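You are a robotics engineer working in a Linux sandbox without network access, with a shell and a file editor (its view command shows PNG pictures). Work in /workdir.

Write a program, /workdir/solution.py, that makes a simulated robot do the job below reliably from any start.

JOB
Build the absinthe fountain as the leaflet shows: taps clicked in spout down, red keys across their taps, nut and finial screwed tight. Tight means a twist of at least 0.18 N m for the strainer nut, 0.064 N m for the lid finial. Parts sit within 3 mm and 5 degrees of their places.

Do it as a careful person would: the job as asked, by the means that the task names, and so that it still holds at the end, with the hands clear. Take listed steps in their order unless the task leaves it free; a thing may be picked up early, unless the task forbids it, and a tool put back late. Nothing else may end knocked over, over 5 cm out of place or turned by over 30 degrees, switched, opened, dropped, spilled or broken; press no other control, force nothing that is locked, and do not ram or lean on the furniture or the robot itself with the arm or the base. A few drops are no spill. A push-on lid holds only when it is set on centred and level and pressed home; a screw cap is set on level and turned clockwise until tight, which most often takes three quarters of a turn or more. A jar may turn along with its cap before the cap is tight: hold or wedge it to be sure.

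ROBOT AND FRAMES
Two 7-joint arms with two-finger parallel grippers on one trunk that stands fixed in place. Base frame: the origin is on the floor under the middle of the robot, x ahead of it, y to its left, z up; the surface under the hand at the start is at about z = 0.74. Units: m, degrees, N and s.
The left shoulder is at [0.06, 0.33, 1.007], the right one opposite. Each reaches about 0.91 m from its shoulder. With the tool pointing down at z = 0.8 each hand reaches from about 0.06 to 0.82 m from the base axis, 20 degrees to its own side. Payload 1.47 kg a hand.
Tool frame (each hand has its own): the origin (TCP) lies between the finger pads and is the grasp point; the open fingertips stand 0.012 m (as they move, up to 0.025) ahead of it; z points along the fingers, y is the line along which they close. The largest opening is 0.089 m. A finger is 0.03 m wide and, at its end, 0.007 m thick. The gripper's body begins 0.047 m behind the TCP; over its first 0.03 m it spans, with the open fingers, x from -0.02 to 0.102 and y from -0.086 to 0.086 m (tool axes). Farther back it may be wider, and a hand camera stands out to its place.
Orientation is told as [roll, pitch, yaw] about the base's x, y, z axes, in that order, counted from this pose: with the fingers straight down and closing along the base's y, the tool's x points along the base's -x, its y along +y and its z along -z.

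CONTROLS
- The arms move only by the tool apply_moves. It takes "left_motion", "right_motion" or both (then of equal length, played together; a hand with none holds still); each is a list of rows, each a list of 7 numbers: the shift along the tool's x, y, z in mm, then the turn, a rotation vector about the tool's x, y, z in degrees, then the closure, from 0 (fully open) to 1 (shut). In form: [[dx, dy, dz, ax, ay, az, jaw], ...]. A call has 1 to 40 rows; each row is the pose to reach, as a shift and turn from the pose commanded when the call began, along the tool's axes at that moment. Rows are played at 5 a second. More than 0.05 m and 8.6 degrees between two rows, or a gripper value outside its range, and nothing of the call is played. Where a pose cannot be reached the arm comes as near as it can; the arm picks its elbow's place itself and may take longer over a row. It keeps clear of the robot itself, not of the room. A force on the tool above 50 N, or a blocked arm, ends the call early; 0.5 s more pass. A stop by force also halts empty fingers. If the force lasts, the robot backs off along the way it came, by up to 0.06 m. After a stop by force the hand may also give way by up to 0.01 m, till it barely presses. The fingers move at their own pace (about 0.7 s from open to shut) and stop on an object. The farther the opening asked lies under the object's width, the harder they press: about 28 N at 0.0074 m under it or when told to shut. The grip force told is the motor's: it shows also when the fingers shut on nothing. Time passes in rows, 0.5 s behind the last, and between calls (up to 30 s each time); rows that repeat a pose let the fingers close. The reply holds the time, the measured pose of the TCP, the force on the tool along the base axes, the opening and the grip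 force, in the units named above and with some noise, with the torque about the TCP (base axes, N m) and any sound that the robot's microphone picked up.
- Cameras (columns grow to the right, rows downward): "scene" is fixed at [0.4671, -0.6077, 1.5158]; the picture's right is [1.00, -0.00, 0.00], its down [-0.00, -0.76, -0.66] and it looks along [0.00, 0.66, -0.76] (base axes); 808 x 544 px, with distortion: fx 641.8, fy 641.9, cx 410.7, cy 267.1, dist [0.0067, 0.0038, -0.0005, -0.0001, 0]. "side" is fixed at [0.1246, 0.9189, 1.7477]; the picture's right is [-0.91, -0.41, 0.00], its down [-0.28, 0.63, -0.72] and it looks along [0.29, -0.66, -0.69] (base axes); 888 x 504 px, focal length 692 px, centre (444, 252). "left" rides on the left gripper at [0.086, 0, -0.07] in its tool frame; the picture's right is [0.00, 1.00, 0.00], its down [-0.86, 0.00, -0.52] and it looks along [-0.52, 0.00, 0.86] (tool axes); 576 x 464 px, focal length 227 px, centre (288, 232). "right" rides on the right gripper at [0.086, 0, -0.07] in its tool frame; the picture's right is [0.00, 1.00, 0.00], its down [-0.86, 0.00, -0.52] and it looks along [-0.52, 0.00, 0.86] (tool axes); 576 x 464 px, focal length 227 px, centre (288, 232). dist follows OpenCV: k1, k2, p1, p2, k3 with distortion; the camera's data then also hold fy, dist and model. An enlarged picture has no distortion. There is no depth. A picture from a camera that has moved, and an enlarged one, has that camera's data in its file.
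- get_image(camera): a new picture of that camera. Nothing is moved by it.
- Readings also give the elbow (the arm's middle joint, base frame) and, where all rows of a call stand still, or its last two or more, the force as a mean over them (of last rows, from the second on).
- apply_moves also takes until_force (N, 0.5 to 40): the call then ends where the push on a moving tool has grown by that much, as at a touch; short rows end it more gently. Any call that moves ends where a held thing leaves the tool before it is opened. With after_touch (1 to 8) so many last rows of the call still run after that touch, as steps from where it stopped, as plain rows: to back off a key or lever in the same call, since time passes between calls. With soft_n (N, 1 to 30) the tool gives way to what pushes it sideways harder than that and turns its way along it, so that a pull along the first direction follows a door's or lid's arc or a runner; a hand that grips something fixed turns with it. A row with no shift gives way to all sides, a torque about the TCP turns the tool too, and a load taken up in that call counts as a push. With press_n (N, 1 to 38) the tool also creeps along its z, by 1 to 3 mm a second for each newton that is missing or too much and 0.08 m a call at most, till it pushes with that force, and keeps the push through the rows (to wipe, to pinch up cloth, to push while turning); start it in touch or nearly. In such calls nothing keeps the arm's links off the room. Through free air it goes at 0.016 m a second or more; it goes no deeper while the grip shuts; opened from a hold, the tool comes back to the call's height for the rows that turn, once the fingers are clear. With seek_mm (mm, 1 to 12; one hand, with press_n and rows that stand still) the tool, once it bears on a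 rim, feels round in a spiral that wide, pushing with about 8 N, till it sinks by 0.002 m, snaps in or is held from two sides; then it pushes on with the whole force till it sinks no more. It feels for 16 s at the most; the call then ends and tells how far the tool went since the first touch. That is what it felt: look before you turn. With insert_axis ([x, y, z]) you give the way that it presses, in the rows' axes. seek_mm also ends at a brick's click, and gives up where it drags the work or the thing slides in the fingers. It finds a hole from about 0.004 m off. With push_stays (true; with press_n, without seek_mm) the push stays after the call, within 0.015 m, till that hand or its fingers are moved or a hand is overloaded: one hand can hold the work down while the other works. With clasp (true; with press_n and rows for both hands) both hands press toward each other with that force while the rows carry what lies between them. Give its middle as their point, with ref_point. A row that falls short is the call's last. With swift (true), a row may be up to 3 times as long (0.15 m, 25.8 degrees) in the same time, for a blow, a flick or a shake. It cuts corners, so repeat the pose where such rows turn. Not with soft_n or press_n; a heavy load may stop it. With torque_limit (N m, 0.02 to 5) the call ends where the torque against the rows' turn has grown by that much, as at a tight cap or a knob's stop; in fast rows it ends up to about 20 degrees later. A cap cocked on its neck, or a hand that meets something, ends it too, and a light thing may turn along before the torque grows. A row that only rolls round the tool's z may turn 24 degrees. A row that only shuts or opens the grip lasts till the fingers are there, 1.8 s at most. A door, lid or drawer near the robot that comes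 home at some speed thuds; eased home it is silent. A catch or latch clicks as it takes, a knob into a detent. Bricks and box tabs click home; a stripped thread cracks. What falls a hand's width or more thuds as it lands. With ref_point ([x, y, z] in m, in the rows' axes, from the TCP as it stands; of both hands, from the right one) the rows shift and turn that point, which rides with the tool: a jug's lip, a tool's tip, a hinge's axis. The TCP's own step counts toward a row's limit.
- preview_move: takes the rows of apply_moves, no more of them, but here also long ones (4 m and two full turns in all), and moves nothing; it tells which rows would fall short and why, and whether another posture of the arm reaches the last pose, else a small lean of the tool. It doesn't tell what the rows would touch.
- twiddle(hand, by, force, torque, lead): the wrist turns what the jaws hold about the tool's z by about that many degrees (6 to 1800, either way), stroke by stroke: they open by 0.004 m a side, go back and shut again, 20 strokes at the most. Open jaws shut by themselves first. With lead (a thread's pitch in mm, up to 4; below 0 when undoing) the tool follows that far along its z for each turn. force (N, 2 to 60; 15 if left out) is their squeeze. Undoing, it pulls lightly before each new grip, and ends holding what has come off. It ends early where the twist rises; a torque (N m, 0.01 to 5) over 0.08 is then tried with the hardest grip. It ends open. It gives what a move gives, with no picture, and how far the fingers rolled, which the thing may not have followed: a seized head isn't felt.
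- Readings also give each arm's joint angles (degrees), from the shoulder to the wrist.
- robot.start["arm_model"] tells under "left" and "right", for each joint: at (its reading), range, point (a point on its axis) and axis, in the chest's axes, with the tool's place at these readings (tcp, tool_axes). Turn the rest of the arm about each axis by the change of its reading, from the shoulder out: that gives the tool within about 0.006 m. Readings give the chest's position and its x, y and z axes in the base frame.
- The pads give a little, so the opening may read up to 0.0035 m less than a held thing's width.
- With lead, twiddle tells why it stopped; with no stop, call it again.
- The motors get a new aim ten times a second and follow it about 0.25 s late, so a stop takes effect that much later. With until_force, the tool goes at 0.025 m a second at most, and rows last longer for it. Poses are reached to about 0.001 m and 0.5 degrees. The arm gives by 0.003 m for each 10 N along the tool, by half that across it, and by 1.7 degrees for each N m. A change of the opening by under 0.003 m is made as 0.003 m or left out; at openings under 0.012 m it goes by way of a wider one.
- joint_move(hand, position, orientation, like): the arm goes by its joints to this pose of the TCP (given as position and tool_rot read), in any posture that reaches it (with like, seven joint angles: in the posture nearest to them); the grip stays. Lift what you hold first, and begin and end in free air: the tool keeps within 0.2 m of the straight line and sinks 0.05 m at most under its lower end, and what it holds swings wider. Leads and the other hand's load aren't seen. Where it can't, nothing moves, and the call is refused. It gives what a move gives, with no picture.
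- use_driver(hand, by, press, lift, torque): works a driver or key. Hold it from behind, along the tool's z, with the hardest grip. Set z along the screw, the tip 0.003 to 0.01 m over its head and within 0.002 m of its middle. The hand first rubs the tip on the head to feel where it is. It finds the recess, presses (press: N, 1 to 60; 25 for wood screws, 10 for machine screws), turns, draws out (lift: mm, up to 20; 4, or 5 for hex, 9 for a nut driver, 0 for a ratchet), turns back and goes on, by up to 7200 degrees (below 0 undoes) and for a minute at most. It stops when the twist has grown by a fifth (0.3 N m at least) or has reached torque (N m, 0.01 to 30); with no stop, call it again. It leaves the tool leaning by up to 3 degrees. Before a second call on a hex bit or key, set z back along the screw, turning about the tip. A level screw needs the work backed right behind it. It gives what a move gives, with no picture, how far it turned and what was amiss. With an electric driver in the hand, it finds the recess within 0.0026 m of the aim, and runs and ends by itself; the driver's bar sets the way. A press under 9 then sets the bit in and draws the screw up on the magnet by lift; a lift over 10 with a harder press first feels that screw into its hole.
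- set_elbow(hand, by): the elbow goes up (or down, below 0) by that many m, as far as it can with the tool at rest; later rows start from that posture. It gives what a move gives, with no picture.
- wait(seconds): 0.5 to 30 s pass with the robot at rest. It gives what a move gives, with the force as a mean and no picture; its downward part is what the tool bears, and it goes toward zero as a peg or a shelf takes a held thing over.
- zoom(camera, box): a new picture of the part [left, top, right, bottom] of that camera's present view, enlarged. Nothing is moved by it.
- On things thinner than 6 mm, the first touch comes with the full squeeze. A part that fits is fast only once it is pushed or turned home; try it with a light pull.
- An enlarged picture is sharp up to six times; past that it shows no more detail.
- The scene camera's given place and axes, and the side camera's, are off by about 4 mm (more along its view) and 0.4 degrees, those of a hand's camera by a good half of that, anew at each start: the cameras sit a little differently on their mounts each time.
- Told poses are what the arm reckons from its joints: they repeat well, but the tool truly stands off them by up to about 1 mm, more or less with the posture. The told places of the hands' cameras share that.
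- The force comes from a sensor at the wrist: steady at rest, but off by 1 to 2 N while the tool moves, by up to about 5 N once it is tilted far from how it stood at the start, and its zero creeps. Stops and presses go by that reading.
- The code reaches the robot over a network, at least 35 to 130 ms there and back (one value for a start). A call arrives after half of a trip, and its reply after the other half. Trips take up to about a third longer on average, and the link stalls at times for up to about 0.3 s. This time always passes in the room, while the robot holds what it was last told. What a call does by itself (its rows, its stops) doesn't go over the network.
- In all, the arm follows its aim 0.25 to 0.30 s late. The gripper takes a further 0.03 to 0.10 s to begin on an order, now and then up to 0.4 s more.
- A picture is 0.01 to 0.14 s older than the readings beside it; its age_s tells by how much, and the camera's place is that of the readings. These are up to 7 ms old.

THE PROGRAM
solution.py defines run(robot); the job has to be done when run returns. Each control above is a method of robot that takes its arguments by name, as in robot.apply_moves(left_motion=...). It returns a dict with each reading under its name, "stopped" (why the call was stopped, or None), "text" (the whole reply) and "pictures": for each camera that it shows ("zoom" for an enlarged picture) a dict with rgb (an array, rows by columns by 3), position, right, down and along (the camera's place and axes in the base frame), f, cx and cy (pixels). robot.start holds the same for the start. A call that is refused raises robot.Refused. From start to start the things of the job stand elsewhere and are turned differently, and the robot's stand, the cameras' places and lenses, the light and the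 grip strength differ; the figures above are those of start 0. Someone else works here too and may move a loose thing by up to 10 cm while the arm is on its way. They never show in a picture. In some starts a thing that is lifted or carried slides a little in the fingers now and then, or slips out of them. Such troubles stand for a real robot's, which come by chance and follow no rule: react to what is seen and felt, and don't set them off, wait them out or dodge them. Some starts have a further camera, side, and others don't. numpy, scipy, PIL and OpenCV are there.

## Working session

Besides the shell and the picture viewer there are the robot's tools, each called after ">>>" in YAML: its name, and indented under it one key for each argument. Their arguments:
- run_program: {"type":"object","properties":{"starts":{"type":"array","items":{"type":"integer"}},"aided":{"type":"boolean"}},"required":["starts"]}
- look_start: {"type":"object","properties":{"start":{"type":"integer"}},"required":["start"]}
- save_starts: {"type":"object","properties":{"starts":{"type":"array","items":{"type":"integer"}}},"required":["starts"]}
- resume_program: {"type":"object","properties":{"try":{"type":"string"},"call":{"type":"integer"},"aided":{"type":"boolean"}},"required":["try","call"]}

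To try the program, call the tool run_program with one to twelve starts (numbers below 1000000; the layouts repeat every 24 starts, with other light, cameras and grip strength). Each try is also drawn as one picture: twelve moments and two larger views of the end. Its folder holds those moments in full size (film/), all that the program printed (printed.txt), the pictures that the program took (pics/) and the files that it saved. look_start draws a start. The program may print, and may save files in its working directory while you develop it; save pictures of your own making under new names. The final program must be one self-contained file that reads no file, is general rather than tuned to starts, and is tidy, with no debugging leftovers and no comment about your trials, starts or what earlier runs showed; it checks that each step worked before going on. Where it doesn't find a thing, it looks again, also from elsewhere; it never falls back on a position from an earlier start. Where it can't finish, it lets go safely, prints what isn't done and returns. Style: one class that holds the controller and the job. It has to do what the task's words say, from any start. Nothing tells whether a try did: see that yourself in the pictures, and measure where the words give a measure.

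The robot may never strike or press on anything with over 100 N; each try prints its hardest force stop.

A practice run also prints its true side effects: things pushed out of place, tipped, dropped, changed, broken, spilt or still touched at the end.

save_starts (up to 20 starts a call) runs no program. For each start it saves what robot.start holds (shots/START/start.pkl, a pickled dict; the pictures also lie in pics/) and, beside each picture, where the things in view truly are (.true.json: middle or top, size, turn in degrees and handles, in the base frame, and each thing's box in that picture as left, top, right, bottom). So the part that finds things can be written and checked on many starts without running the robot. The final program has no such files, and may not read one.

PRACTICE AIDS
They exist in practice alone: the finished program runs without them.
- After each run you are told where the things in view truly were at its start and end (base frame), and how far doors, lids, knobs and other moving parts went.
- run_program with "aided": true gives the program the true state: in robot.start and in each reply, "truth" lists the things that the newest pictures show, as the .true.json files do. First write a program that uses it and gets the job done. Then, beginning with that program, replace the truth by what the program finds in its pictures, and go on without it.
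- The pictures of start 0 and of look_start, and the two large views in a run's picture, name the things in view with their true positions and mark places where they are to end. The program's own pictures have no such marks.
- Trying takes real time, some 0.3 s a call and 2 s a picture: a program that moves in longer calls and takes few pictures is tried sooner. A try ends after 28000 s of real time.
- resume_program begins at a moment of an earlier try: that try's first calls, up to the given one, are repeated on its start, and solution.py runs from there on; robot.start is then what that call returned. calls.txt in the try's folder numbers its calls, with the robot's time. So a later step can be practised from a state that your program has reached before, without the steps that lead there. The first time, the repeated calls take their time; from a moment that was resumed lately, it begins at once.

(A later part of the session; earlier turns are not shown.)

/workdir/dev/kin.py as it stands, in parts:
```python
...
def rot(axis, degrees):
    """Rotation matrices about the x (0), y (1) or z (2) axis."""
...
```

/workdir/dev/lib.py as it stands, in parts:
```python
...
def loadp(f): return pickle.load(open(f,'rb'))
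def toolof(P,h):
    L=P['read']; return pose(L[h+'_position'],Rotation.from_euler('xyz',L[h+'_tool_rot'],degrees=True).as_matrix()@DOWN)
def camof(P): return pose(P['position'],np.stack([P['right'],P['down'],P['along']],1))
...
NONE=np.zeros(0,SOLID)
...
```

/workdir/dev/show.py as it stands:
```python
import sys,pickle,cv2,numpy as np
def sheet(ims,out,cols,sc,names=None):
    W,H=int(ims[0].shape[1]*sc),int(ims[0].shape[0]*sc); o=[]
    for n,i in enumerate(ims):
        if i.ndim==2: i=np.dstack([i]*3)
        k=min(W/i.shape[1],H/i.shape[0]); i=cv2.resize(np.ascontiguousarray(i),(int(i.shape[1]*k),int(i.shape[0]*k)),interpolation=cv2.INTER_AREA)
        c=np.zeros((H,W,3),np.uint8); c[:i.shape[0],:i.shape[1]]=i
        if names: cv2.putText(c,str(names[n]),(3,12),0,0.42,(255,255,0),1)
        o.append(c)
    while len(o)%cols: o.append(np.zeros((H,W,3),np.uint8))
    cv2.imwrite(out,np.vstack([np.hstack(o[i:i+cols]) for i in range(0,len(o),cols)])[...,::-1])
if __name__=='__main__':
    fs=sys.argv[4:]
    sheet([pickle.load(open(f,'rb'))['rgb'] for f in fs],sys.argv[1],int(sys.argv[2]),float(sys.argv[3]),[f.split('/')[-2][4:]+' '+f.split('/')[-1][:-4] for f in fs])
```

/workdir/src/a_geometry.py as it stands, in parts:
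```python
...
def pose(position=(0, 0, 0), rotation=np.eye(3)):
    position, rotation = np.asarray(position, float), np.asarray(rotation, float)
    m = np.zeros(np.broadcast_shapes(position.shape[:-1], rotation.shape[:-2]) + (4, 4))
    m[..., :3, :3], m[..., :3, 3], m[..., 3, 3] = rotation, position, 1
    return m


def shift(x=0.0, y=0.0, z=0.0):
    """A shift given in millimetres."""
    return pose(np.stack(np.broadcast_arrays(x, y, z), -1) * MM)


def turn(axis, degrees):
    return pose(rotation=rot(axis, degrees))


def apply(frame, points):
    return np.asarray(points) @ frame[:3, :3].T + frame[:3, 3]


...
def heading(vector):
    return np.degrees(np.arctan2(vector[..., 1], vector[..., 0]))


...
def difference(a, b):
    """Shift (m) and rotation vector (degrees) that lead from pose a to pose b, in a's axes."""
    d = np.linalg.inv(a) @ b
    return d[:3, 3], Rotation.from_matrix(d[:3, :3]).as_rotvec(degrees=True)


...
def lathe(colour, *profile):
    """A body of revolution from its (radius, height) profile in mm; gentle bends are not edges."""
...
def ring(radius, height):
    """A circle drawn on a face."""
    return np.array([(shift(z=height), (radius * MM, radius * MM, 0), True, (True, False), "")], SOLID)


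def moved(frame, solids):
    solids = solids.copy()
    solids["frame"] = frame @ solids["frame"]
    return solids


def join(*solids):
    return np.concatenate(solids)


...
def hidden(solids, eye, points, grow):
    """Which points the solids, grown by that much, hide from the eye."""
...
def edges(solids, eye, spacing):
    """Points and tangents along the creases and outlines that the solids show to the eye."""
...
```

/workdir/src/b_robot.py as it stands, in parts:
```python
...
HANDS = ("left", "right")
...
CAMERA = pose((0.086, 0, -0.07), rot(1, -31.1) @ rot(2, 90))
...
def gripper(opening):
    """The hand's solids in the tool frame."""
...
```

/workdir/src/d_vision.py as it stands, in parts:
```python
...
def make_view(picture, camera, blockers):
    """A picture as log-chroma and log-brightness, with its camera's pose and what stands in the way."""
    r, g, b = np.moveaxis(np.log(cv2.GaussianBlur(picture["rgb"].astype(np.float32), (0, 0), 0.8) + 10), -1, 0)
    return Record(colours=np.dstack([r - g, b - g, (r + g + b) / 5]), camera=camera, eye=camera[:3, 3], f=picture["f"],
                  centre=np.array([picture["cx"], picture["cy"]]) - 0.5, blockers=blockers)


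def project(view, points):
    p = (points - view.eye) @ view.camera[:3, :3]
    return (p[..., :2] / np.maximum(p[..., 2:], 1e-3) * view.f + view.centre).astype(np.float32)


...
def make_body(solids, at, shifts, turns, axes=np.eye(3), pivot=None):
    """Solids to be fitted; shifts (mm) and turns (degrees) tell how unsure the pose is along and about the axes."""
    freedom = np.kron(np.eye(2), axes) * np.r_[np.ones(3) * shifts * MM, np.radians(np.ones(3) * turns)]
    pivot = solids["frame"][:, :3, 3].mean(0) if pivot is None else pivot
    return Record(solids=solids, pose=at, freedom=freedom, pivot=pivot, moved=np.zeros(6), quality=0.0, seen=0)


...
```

View /workdir/tmp/s1.png

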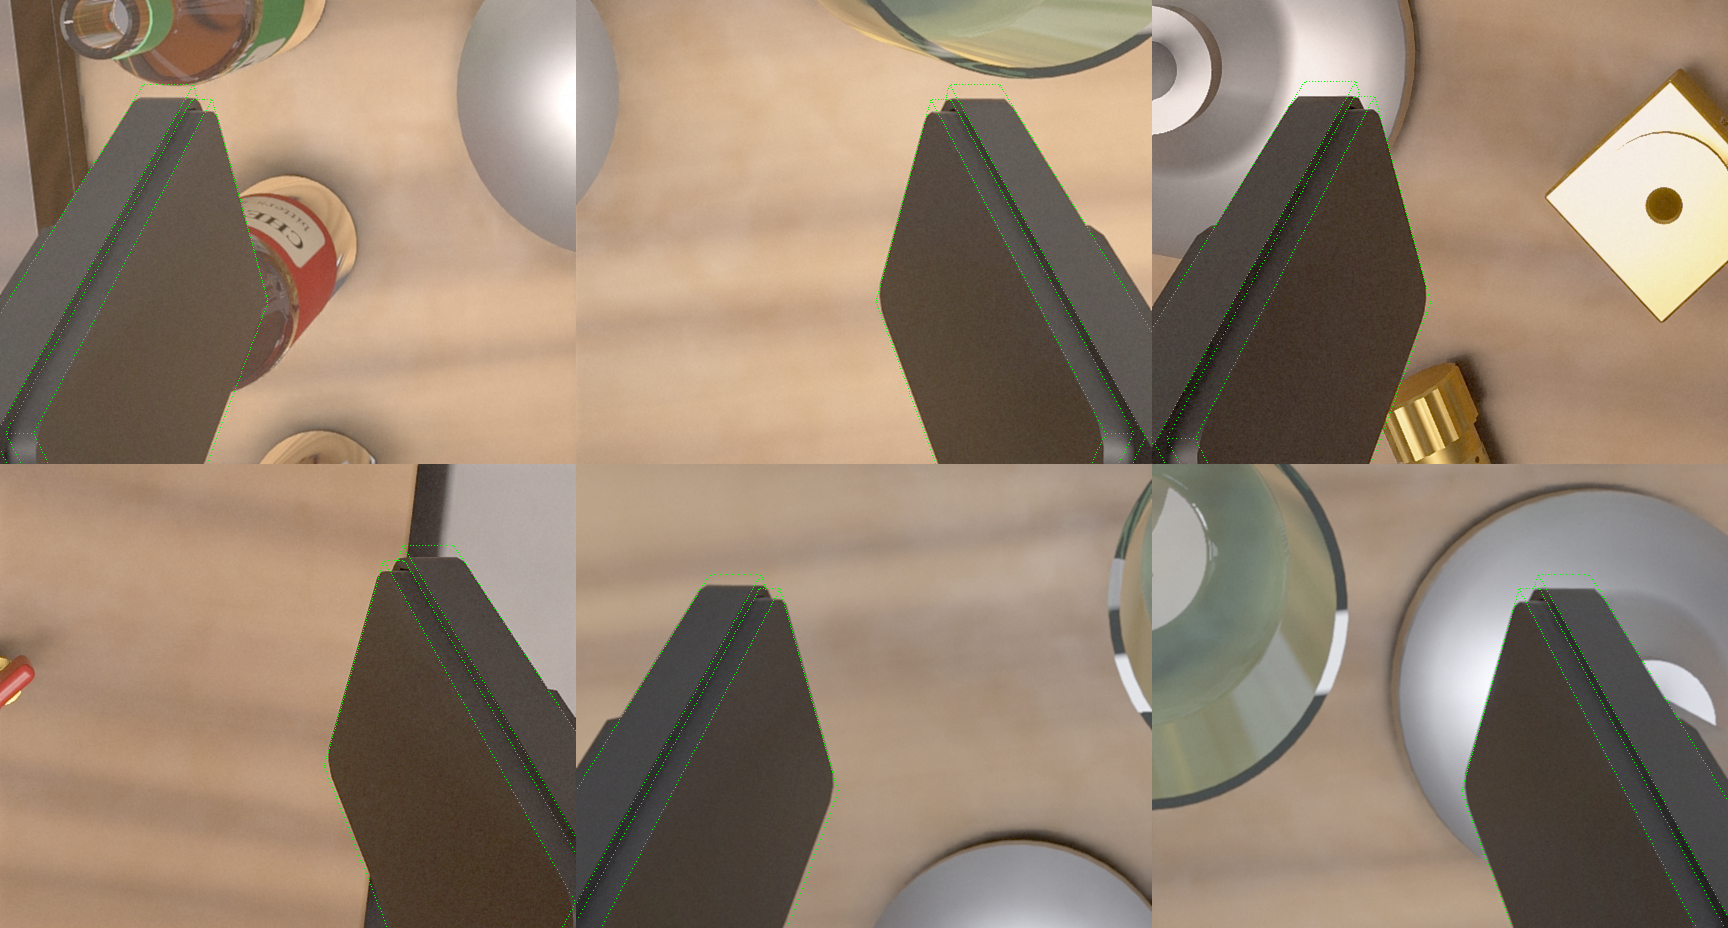

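```bash
cd /workdir; cat > dev/t.py <<'EOF'
from lib import *
for s in (0,4,5):
  for h in HANDS:
    S=loadp(f'/workdir/shots/{s}/start.pkl'); P=dict(S['pictures'][h]); P['read']=S
    for n,P in [('start',P)]+[(n,loadp(f'/workdir/runs/037_start{s}/x_{n[0]}{h[0]}{n[1]}.pkl')) for n in ('s0','s1','f0','f1','s2')]:
        d,r=difference(toolof(P,h)@CAMERA,camof(P)); print(s,h,n,np.round(CAMERA[:3,:3]@d*1000,2),np.round(CAMERA[:3,:3]@r,2))
EOF
python3 dev/t.py
```

```text
0 left start [-1.  -0.2 -0.1] [ 0.05 -0.01 -0.04]
0 left s0 [ 0.02  0.29 -0.39] [-0.11  0.   -0.06]
0 left s1 [0.44 0.18 0.02] [-0.04  0.04 -0.09]
0 left f0 [ 0.35  0.31 -0.38] [-0.04  0.09 -0.09]
0 left f1 [ 0.34  0.21 -0.39] [-0.04  0.13 -0.09]
0 left s2 [ 0.19 -0.1   0.46] [-0.13 -0.05 -0.06]
0 right start [ 0.08  0.2  -0.25] [ 0.03 -0.01 -0.07]
0 right s0 [-0.86 -0.32 -0.63] [-0.05 -0.05 -0.01]
0 right s1 [-0.41 -0.04 -1.22] [-0.03 -0.05 -0.05]
0 right f0 [-0.6  -0.05 -1.1 ] [-0.03 -0.07 -0.05]
0 right f1 [-0.68 -0.06 -1.15] [-0.04 -0.06 -0.06]
0 right s2 [-0.22 -0.44 -0.33] [-0.04 -0.1  -0.07]
4 left start [-0.72 -0.45 -0.35] [-0.06 -0.11  0.05]
4 left s0 [-0.43  0.22  0.09] [-0.08  0.07  0.07]
4 left s1 [-0.31  0.61 -0.04] [0.02 0.02 0.1 ]
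4 left f0 [-0.19  0.62 -0.43] [0.02 0.08 0.11]
4 left f1 [ 0.24  0.38 -0.41] [-0.    0.13  0.1 ]
4 left s2 [0.24 0.19 0.21] [-0.01 -0.02  0.1 ]
4 right start [-0.3   0.32 -0.8 ] [ 0.02 -0.08  0.06]
4 right s0 [-0.21 -0.35 -0.37] [0.03 0.03 0.06]
4 right s1 [-0.15 -0.32 -0.68] [0.04 0.03 0.04]
4 right f0 [-0.17 -0.31 -0.46] [0.03 0.03 0.05]
4 right f1 [-0.19 -0.3  -0.23] [0.03 0.03 0.05]
4 right s2 [-0.1  -0.19 -0.15] [ 0.1  -0.01  0.  ]
5 left start [-0.9 -0.8 -0.1] [ 0.03 -0.   -0.03]
5 left s0 [ 0.01  0.47 -0.08] [-0.05  0.02 -0.08]
5 left s1 [ 0.07  0.77 -0.27] [ 0.02 -0.   -0.05]
5 left f0 [ 0.15  0.66 -0.23] [ 0.02 -0.   -0.06]
5 left f1 [ 0.2   0.66 -0.31] [ 0.03  0.01 -0.07]
5 left s2 [0.17 0.38 0.33] [-0.1   0.02 -0.03]
5 right start [ 0.2 -0.  -0.3] [ 0.03 -0.03  0.03]
5 right s0 [-0.25 -0.15 -0.47] [-0.03 -0.02  0.01]
5 right s1 [-0.45 -0.18 -0.58] [-0.09 -0.02  0.01]
5 right f0 [-0.69 -0.19 -0.38] [-0.09 -0.03  0.01]
5 right f1 [-0.72 -0.21 -0.51] [-0.09 -0.02  0.01]
5 right s2 [-0.26 -0.32 -0.48] [ 0.   -0.08  0.01]
```

```bash
cd /workdir; cat > src/c_parts.py <<'EOF'


# ---------------------------------------------------------------- the things on the table (mm, upright, origin at the bottom)

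def elbow_pipe():
    """The tap's spout: out of the valve, round a bend and down."""
    knots = np.array([(-9, 0), (-23, 0), (-26.5, -1), (-29, -3.5), (-30, -7), (-30, -19)], float)
    pieces = join(*[moved(shift(a[0], 0, a[1]) @ turn(1, heading((b - a)[::-1])), rod("steel", 3, 0, np.linalg.norm(b - a)))
                    for a, b in zip(knots, knots[1:])])
    pieces["rims"] = False
    pieces["rims"][-1, 1] = True
    return pieces


SHAPES = {
    "foot": join(lathe("steel", (70, 0), (70, 5), (35, 22), (19.3, 34), (19.3, 40)), rod("steel", 9, 40, 138),
                 box("steel", (-6, 6), (-6, 6), (138, 158)), rod("steel", 4, 158, 195)),
    "sleeve": join(rod("green", 16, 0, 100), ring(10.5, 100), ring(10.5, 0)),
    "hub": join(box("brass", (-27, 27), (-27, 27), (0, 26)), rod("brass", 22, 26, 30), ring(5, 30),
                *[moved(turn(2, a), box("", (27, 27), (-5.5, 5.5), (8.5, 17.5))) for a in (0, 90, 180, 270)]),
    "tap": join(rod("steel", 9.5, -10, 10), ring(4.5, 10), elbow_pipe(),
                moved(turn(1, 90), join(rod("steel", 5.5, 8, 39), rod("steel", 9.5, 39, 44))),
                box("steel", (44, 58), (-5, 5), (-4, 4))),
    "key": join(rod("brass", 4, 0, 15), rod("brass", 7.7, 15, 18), box("red", (-12, 12), (-3, 3), (18, 32))),
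    "seal": join(rod("black", 21, 0, 8), ring(5, 8), ring(5, 0)),
    "bowl": lathe("glass", (25, 0), (40, 8), (49, 18), (52, 28), (52, 85)),
    "nut": join(rod("brass", 11, 0, 50), rod("brass", 13, 50, 68), ring(4.5, 0)),
    "lid": join(lathe("steel", (48, 0), (48, 6), (54, 6), (54, 9), (35, 20), (11, 27), (11, 39)), rod("steel", 3, 39, 51)),
    "finial": join(lathe("brass", (11.5, 0), (11.5, 17), (9.8, 24), (7.5, 28), (4.8, 31), (2.5, 33)), ring(3.5, 0)),
    "tap holder": box("black", (-30, 30), (-105, 105), (0, 16)),
    "key holder": box("black", (-20, 20), (-105, 105), (0, 16)),
}
EOF
cat >> dev/lib.py <<'EOF'
CAL0={'left':np.array([-0.61,-1.97,-2.69]),'right':np.array([3.69,-0.21,-4.07])}
def oldview(P,h,w=None,cal=CAL0):
    C=camof(P); T=C@np.linalg.inv(CAMERA); C=T@shift(*-cal[h])@CAMERA
    return make_view(P,C,NONE if w is None else moved(T,gripper(w)[:12]))
EOF
cat dev/e2.py | head -50; grep -n "pic(" dev/e1[0-9].py dev/e2[0-9].py | cut -c1-170 | head -70
```

```text
def run(robot):
    x=X(robot)
    x.go('left',([0.35,0.4,1.1],None))
    F=np.array([0.625,0.035,0.74])
    # stem from the side, nearly level
    Q=rpy(0,-50,20)
    x.go('right',([0.45,-0.1,1.05],rpy(0,-25,10)),(x.aim('right',F+[0,0,0.13],0.24,Q),Q))
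    x.pic('right','stem0')
    x.pic('right','stem1',F+[0,0,0.16],0.05)
    x.pic('right','stem2',F+[0,0,0.03],0.085)
    x.pic('right','stem3',F+[0,0,0.1],0.14)
    Q=rpy(0,-50,70)
    x.go('right',(x.aim('right',F+[0,0,0.13],0.24,Q),Q))
    x.pic('right','stem4',F+[0,0,0.16],0.05)
    x.pic('right','stem5',F+[0,0,0.03],0.085)
    x.pic('right','stem6',F+[0,0,0.1],0.14)
    x.pic('scene','gr0',x.pose('right')[0]-x.pose('right')[1][:,2]*0.08,0.22)
    x.pic('right','tap0',[0.434,0.126,0.761],0.06)
    # level view from the front edge
    Q=rpy(0,-55,0)
    x.go('right',([0.42,-0.15,0.95],Q),(x.aim('right',[0.375,-0.135,0.765],0.2,Q)+[0,0,0.02],Q))
    x.pic('right','key0',[0.375,-0.135,0.756],0.03)
    x.pic('right','nut0',[0.523,-0.067,0.752],0.04)
    x.pic('right','fin0',[0.653,-0.169,0.751],0.035)
    x.pic('right','hub0',[0.734,-0.205,0.755],0.05)
    x.pic('right','seal0',[0.542,-0.246,0.744],0.04)
    x.pic('scene','gr1',x.pose('right')[0]-x.pose('right')[1][:,2]*0.08,0.22)
    x.go('right',([0.3,0.0,0.9],Q),([0.33,0.2,0.85],Q))
    x.pic('right','tap1',[0.434,0.126,0.761],0.05)
    x.pic('right','tap2',[0.424,0.229,0.761],0.04)
    x.pic('right','lid0',[0.547,0.33,0.765],0.075)
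    x.pic('right','bowl0',[0.7,0.233,0.782],0.075)
    x.go('right',([0.35,-0.1,1.0],Q),([0.45,-0.1,1.05],rpy(0,0,0)))
dev/e10.py:7:    x.pic('left','i0',x.pose('left')[0]+[0.04,0,-0.017],0.03)
dev/e10.py:11:    x.pic('left','i1',x.pose('left')[0]+[0.04,0,-0.017],0.03)
dev/e11.py:6:    x.go('left',(g+UP*0.1,Q),(g+UP*0.04,Q)); x.pic('left','t0',B,0.06); fine(x,'left',g,Q)
dev/e11.py:7:    x.grip('left',0); x.pic('left','t1',B,0.06);x.go('left',(g+UP*0.13,Q),step=0.015); x.pic('left','t2',B+UP*.13,0.06)
dev/e11.py:12:    x.pic('right','i1',F+[-0.05,0,0.153],0.08);x.pic('left','i0',F+[-0.035,0,0.153],0.03)
dev/e12.py:5:    x.pic('right','i1',F+[-0.05,0,0.153],0.06);x.pic('left','i0',F+[-0.035,0,0.153],0.03)
dev/e12.py:7:    x.pic('right','i2',F+[-0.05,0,0.153],0.06);x.pic('left','i3',F+[-0.035,0,0.153],0.03)
dev/e12.py:11:    x.pic('right','i4'); x.pic('scene','s',F+[-0.04,0,0.153],0.25)
dev/e12.py:15:    x.pic('right','i5'); x.pic('left','i6',F+[-0.035,0,0.153],0.03)
dev/e13.py:7:    x.pic('left','a0',F+[-0.06,0,0.153],0.06); x.pic('right','a1',F+[-0.06,0,0.153],0.08)
dev/e13.py:11:    x.pic('right','k0',K+UP*0.016,0.04)
dev/e13.py:12:    fine(x,'right',K+UP*(0.020+0.025),Q); x.pic('right','k1',K+UP*0.016,0.04)
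dev/e13.py:13:    x.grip('right',0); x.pic('right','k2',K+UP*0.016,0.04)
dev/e13.py:14:    x.go('right',(K+UP*0.24,Q),step=0.02); x.pic('right','k3',K+UP*0.21,0.04)
dev/e13.py:16:    fine(x,'right',V+UP*(0.010+0.045+0.005),Q);x.pic('right','k4',V+UP*0.016,0.04)
dev/e13.py:18:    Ql=Qy(110,75); x.go('left',(x.aim('left',V+UP*0.01,0.22,Ql),Ql)); x.pic('left','k5',V+UP*0.016,0.05)
dev/e14.py:4:    fine(x,'right',V+UP*(0.010+0.045+0.005),Q);x.pic('right','k4',V+UP*0.016,0.04); x.pic('left','k5',V+UP*0.016,0.05)
dev/e14.py:5:    x.go('right',(V+UP*0.030,Q),step=0.002,until_force=3); x.pic('left','k6',V+UP*0.016,0.05)
dev/e14.py:6:    x.go('right',(V+UP*0.030,Q),step=0.001,until_force=10); x.pic('left','k7',V+UP*0.016,0.05)
dev/e14.py:7:    x.grip('right',0.025); x.go('right',(V+UP*0.12,Q)); x.pic('left','k8',V+UP*0.016,0.05); x.pic('right','k9',V+UP*0.016,0.05)
dev/e14.py:11:    x.go('right',(S+UP*0.2,Q),(S+UP*0.07,Q)); x.pic('right','s0',S,0.05); fine(x,'right',S+UP*0.0255,Q); x.grip('right',0); x.pic('right','s1',S,0.05)
dev/e14.py:12:    x.go('right',(S+UP*0.24,Q),step=0.02); fine(x,'right',F+UP*(0.2+0.0255),Q); x.pic('right','s2',F+UP*0.19,0.05)
dev/e14.py:13:    x.go('right',(F+UP*0.18,Q),step=0.002,until_force=3); x.pic('right','s3',F+UP*0.17,0.05)
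dev/e14.py:14:    x.grip('right',0.06); x.go('right',(F+UP*0.28,Q)); x.pic('right','s4',F+UP*0.17,0.05)
dev/e14.py:18:    x.go('left',(g+UP*0.08,Q)); x.pic('left','b0'); fine(x,'left',g,Q); x.grip('left',0); x.pic('left','b1')
dev/e14.py:19:    x.go('left',(g+UP*0.22,Q),step=0.02); x.pic('left','b2')
dev/e14.py:20:    g=F+[0,0.050,0.085-0.005+0.203]; fine(x,'left',g,Q); x.pic('left','b3'); x.pic('left','b4',F+UP*0.2,0.05)
dev/e14.py:21:    Qr=Qy(-90,90); x.go('right',([0.6,-0.2,0.98],Qy(-90,50)),([0.6,-0.14,0.87],Qr)); x.pic('right','b5',F+UP*0.22,0.08)
dev/e15.py:4:    x.go('left',(g-UP*0.035,Q),step=0.002,until_force=4); x.pic('right','b5',F+UP*0.22,0.08)
dev/e15.py:5:    x.grip('left',0.03); x.go('left',(g+UP*0.06,Q)); x.pic('left','b6',F+UP*0.22,0.08)
dev/e15.py:9:    P=x.pic('right','n0',N,0.06)
dev/e15.py:11:    Q=Qy(2,0); fine(x,'right',N+[-0.0,0,0.0135],Q); x.pic('right','n1',N,0.06); x.grip('right',0); x.pic('right','n2',N,0.06)
dev/e15.py:14:    x.pic('right','n3')
dev/e16.py:6:    x.pic('right','n0',N,0.06)
dev/e16.py:8:    fine(x,'right',g,Q); x.pic('right','n1',N,0.06); x.grip('right',0); x.pic('right','n2',N,0.06)
dev/e16.py:17:    x.go('right',(S+Q2@rel-UP*0.006,Q2),step=0.002,until_force=3); x.pic('right','n3',S+UP*0.03,0.06)
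dev/e16.py:18:    x.grip('right',0.045); p,_=x.pose('right'); x.go('right',(p+UP*0.06,Q2),(S+UP*0.15,Qy(-150,0))); x.pic('right','n4',S+UP*0.03,0.06)
dev/e17.py:4:    P=x.pic('right','n0',N,0.07)
dev/e18.py:6:    x.go('right',(N+off+UP*0.06,Q)); fine(x,'right',N+off,Q); x.grip('right',0); x.pic('right','n0',N+UP*0.04,0.06)
dev/e18.py:7:    x.go('right',(N+off+UP*0.275,Q),step=0.03); x.go('right',(F+off+UP*0.275,Q)); fine(x,'right',F+off+UP*0.2,Q); x.pic('right','n1',F+UP*0.2,0.04)
dev/e18.py:8:    Ql=Qy(110,60); x.go('left',([0.45,0.3,1.1],Qy(60,40)),(x.aim('left',F+UP*0.21,0.25,Ql),Ql)); x.pic('left','n2',F+UP*0.22,0.07)
dev/e18.py:9:    x.go('right',(F+off+UP*0.175,Q),step=0.002,until_force=4); print('tip',x.pose('right')[0]-off-F); x.pic('left','n3',F+UP*0.22,0.07)
dev/e20.py:8:    x.pic('right','n1',F+UP*0.2,0.04)
dev/e20.py:10:    x.pic('scene','s1',F+UP*0.2,0.08)
dev/e22.py:5:    x.pic('right','n1',F+UP*0.2,0.04)
dev/e22.py:7:    x.pic('scene','s1',F+UP*0.2,0.08)
dev/e22.py:15:    x.pic('scene','s2',F+UP*0.2,0.08)
dev/e24.py:8:    x.grip(h,0.045); x.hop(h,pose(L+off+UP*0.08,Q)); x.pic(h,'l0',L+UP*0.02,0.08); x.go(h,pose(L+off,Q),hold=1); x.grip(h,0); x.pic(h,'l1')
dev/e24.py:9:    x.go(h,pose(L+off+UP*0.28,Q),step=0.03); x.go(h,pose(F+off+UP*0.28,Q),hold=1); x.pic(h,'l2')
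dev/e24.py:10:    x.pic('scene','l3',F+UP*0.27,0.12)
dev/e24.py:12:    x.grip(h,0.045); x.go(h,sh(x.aim[h],UP*0.05)); x.pic(h,'l4'); x.pic(h,'l5',F+UP*0.3,0.03);x.pic('scene','l6',F+UP*0.27,0.12)
dev/e25.py:5:    x.hop(h,x.look(h,P,0.25,Qy(-180,0))); x.go(h,x.look(h,P,0.17,Qy(-180,25)),hold=1); x.pic(h,'f0',P,0.03)
dev/e25.py:6:    x.go(h,x.look(h,P,0.17,Qy(-110,20)),hold=1); x.pic(h,'f1',P,0.03)
dev/e26.py:6:    x.grip(h,0.04); x.go(h,sh(x.aim[h],UP*0.08)); x.hop(h,sh(G,UP*0.08)); x.go(h,G,hold=1); x.pic(h,'f0',c,0.04); x.grip(h,0); x.pic(h,'f1',c,0.04)
dev/e26.py:10:    x.hop(h,pose(S+[-0.1,0,0.15],Qy(-60,0))); x.hop(h,pose(S+[-0.1,0,0.15],Qy(-170,0))); x.go(h,sh(U,UP*0.1)); x.go(h,sh(U,UP*0.05)); x.go(h,sh(U,UP*0.006))
dev/e26.py:12:    Q=Qy(-150,25); off=at(UP*0.012,Q,0.02); G=pose(S+off,Q); x.go(h,sh(G,UP*0.06)); x.pic(h,'f3',S,0.04); x.go(h,G,hold=1); x.grip(h,0); x.pic(h,'f4',S,0.04
dev/e26.py:13:    G=pose(F+off,Q); x.go(h,pose(S+off+UP*0.32,Q)); x.hop(h,pose(S+off+UP*0.34,Q)); x.go(h,sh(G,UP*0.33)); x.go(h,sh(G,UP*0.315),hold=1); x.pic(h,'f5',F+UP*
dev/e26.py:14:    x.go(h,sh(G,UP*0.295),step=0.002,until_force=3); print(x.tool(h)[:3,3]-G[:3,3]); x.pic(h,'f6',F+UP*0.31,0.03)
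dev/e27.py:11:    x.hop(h,pose(S+UP*0.15,Qy(-60,0))); x.hop(h,pose(S+UP*0.15,Qy(-130,0))); x.go(h,sh(U,[-0.08,-0.12,0.33]),sh(U,UP*0.33)); x.go(h,sh(U,UP*0.315),hold=1); 
dev/e27.py:13:    x.go(h,sh(U,UP*0.295),step=0.002,until_force=3); print(x.tool(h)[:3,3]-U[:3,3]); x.pic(h,'f6',F+UP*0.31,0.04)
dev/e27.py:14:    x.pic('scene','f7',F+UP*0.31,0.08)
dev/e28.py:8:    x.grip(h,0.04); x.go(h,sh(x.aim[h],UP*0.04)); x.pic(h,'f0',F+UP*0.31,0.04)
dev/e28.py:9:    Q=Qy(-146,30); G=pose(F+at(UP*(0.305+0.012),Q,0.020),Q); x.go(h,sh(G,UP*0.04)); x.pic(h,'f1',F+UP*0.31,0.04); x.go(h,G,hold=1)
dev/e28.py:17:    print('strokes',i);x.pic(h,'f2',F+UP*0.31,0.04)
dev/e29.py:13:    print('strokes',i);x.pic(h,'f2',F+UP*0.31,0.04)
```

```bash
cd /workdir; cat >> dev/lib.py <<'EOF'
def rect(v,P,T,u,w,ppm,grid=5,gain=1.5,solids=None):
    """picture resampled on the plane x-z of frame T; u,w limits in mm"""
    U,W=np.meshgrid(np.arange(u[0],u[1],1/ppm),np.arange(w[1],w[0],-1/ppm))
    px=project(v,apply(T,np.stack([U,0*U,W],-1)*MM))
    src=(255*(P['rgb']/255.)**(1/gain)).astype(np.uint8)
    im=cv2.remap(src,px[...,0],px[...,1],cv2.INTER_CUBIC)
    if solids is not None:
        p,t=edges(solids,v.eye,0.4*MM); p=p[~hidden(v.blockers,v.eye,p,0.3*MM)]; Ti=np.linalg.inv(T); e=apply(Ti,v.eye); q=apply(Ti,p); q=e+(q-e)*(e[1]/(e[1]-q[:,1]))[:,None]
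        for a,b in zip((q[:,0]/MM-u[0])*ppm,(w[1]-q[:,2]/MM)*ppm):
            if 0<=a<im.shape[1]-1 and 0<=b<im.shape[0]-1: im[int(b+.5),int(a+.5)]=(0,255,0)
    for a in range(-200,400,grid):
        for b in range(-200,400,grid):
            x,y=int((a-u[0])*ppm),int((w[1]-b)*ppm)
            if 0<x<im.shape[1]-1 and 0<y<im.shape[0]-1: im[y-1:y+1,x-1:x+1]=(0,255,255) if a%10==0 and b%10==0 else (0,100,255)
        if a%10==0:
            cv2.putText(im,str(a),(int((a-u[0])*ppm)-6,10),0,0.35,(255,255,0),1); cv2.putText(im,str(a),(0,int((w[1]-a)*ppm)+3),0,0.35,(255,255,0),1)
    return im
def facing(v,T): return pose(T[:3,3],rot(2,heading(T[:3,3]-v.eye)-90))
EOF
cat > dev/t.py <<'EOF'
from lib import *
def L(r,n,h,w=None):
    P=loadp(f'/workdir/runs/{r:03d}_start0/x_{n}.pkl'); return oldview(P,h,w),P
ims=[]
vp=[L(5,f'stem{i}','right') for i in (1,2,3,4,5,6)]
b=make_body(SHAPES['foot'],pose([0.62,0.04,0.74]),(3,3,1),(0,0,5)); print(fit([v for v,_ in vp],[b])*1000,b.pose,b.quality)
S=moved(b.pose,b.solids)
ims+=[rect(*vp[1],facing(vp[1][0],b.pose),(-80,80),(-30,70),5,solids=S),rect(*vp[4],facing(vp[4][0],b.pose),(-80,80),(-30,70),5,solids=S),rect(*vp[0],facing(vp[0][0],b.pose),(-50,50),(135,200),8,solids=S),rect(*vp[3],facing(vp[3][0],b.pose),(-50,50),(135,200),8,solids=S)]
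vp=[L(5,'lid0','right'),L(30,'l0','right',45)]
b=make_body(SHAPES['lid'],pose([0.547,0.33,0.74]),(1,1,.5),0); print(fit([vp[0][0]],[b])*1000,b.pose,b.quality)
ims+=[rect(*vp[0],facing(vp[0][0],b.pose),(-64,64),(-15,65),6.25,solids=moved(b.pose,b.solids))]
vp=[L(5,'bowl0','right')]
b=make_body(SHAPES['bowl'],pose([0.7,0.233,0.74]),(1,1,.5),0); print(fit([vp[0][0]],[b])*1000,b.pose,b.quality)
ims+=[rect(*vp[0],facing(vp[0][0],b.pose),(-80,80),(-10,90),5,solids=moved(b.pose,b.solids))]
sheet(ims,'/workdir/tmp/s1.png',2,1)
EOF
python3 dev/t.py
```

```text
[[ 0.          0.          0.        ]
 [ 0.23696303 -0.3214997  -0.64454191]
 [ 0.32049322 -0.00279618 -0.63412424]
 [-0.9195095   0.36921214  0.45524608]
 [-0.17231916  0.67279151 -0.26691892]
 [-0.17751955  1.05923296 -0.42869707]] [[ 0.99982282  0.01882377  0.          0.62127633]
 [-0.01882377  0.99982282  0.          0.04071323]
 [ 0.          0.          1.          0.740253  ]
 [ 0.          0.          0.          1.        ]] 0.522939089784427
[[0. 0. 0.]] [[1.         0.         0.         0.54673243]
 [0.         1.         0.         0.32877476]
 [0.         0.         1.         0.73904564]
 [0.         0.         0.         1.        ]] 0.6062593946928374
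[[0. 0. 0.]] [[1.         0.         0.         0.70040452]
 [0.         1.         0.         0.23230563]
 [0.         0.         1.         0.73814799]
 [0.         0.         0.         1.        ]] 0.43931036141753516
```

View /workdir/tmp/s1.png

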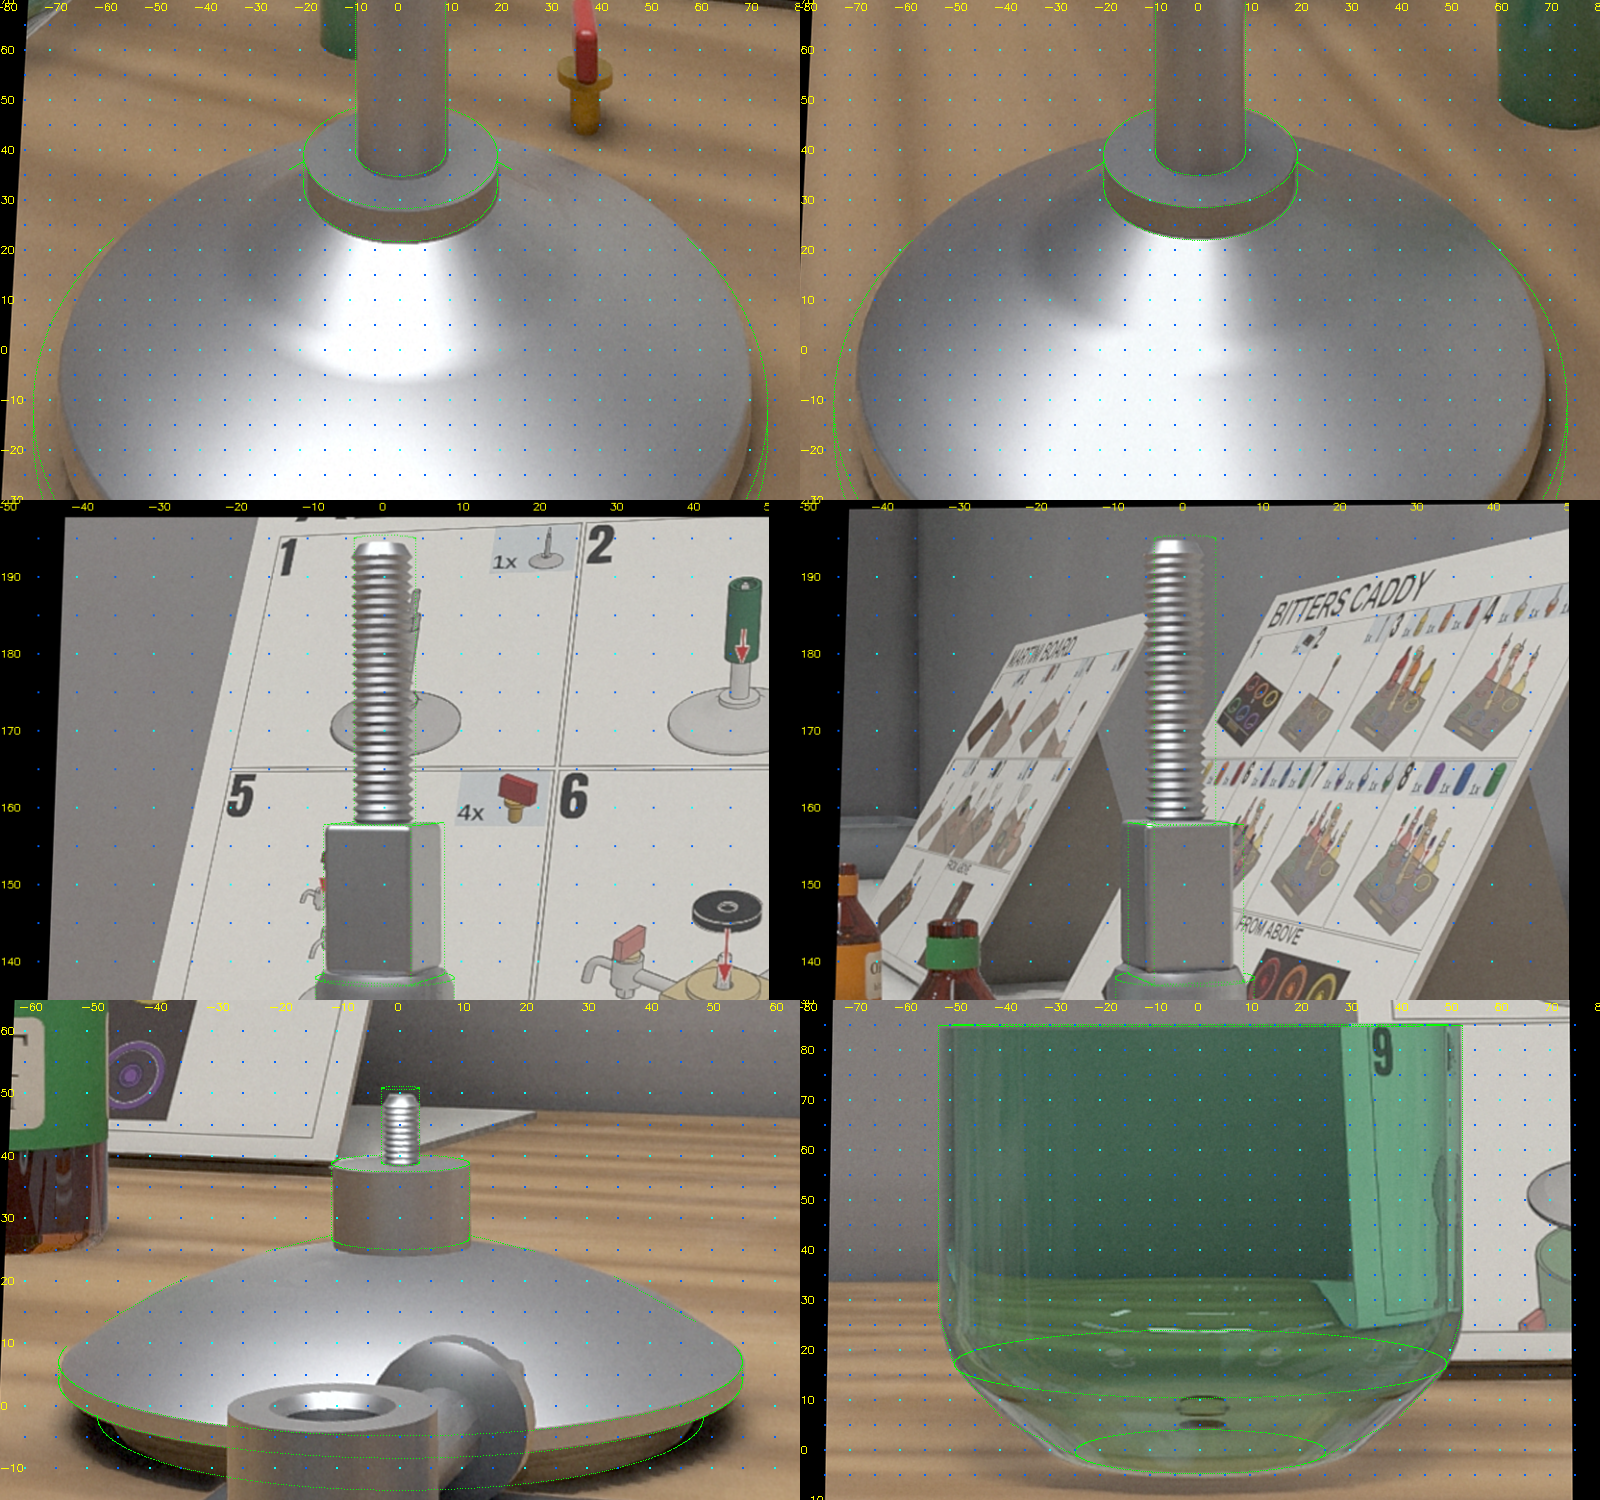

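```bash
cd /workdir; cat > dev/t.py <<'EOF'
from lib import *
def L(r,n,h,w=None):
    P=loadp(f'/workdir/runs/{r:03d}_start0/x_{n}.pkl'); return oldview(P,h,w),P
ims=[]
def one(kind,T,vp,sh,tu,u,w,ppm,plane=None):
    b=make_body(SHAPES[kind],T,sh,tu); fit([v for v,_ in vp],[b]); print(kind,np.round(b.pose[:3,3],4),np.round(Rotation.from_matrix(b.pose[:3,:3]).as_euler('xyz',degrees=True),1),round(b.quality,2),b.seen)
    for v,P in vp:
        F=facing(v,b.pose) if plane is None else b.pose@plane
        ims.append(rect(v,P,F,u,w,ppm,solids=moved(b.pose,b.solids)))
one('tap',pose([0.422,0.1247,0.766],rot(2,6)),[L(5,'tap0','right')],2,(0,0,2),(-40,65),(-30,30),7.6,np.eye(4))
one('tap',pose([0.422,0.1247,0.766],rot(2,6)),[L(5,'tap1','right')],2,(0,0,2),(-40,40),(-25,25),10)
one('tap',pose([0.527,0.037,0.893],rot(2,0)),[L(16,'i1','right')],4,4,(-40,65),(-30,30),7.6,np.eye(4))
one('tap',pose([0.537,0.0365,0.893],rot(2,0)),[L(18,'k4','right',6)],3,3,(-40,65),(-30,30),7.6,turn(0,-90))
one('key',pose([0.375,-0.135,0.74],rot(2,171)),[L(5,'key0','right')],(2,2,.5),(0,0,3),(-32,32),(-4,36),12.5)
one('hub',pose([0.734,-0.205,0.74],rot(2,86)),[L(5,'hub0','right')],(2,2,.5),(0,0,3),(-40,40),(-10,40),10)
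sheet(ims,'/workdir/tmp/s1.png',2,1)
EOF
python3 dev/t.py
```

```text
tap [0.4232 0.1245 0.7649] [0.  0.  5.5] 0.52 214
tap [0.4214 0.1242 0.7661] [0. 0. 5.] 0.48 292
tap [0.5301 0.0391 0.8935] [-3.6  1.2  1.9] 0.55 188
tap [0.5361 0.0355 0.8939] [ 0.1 -0.3  1.2] 0.46 321
key [ 0.3741 -0.1355  0.7393] [  0.    0.  172.6] 0.69 167
hub [ 0.7363 -0.2057  0.7395] [ 0.   0.  86.5] 0.69 335
```

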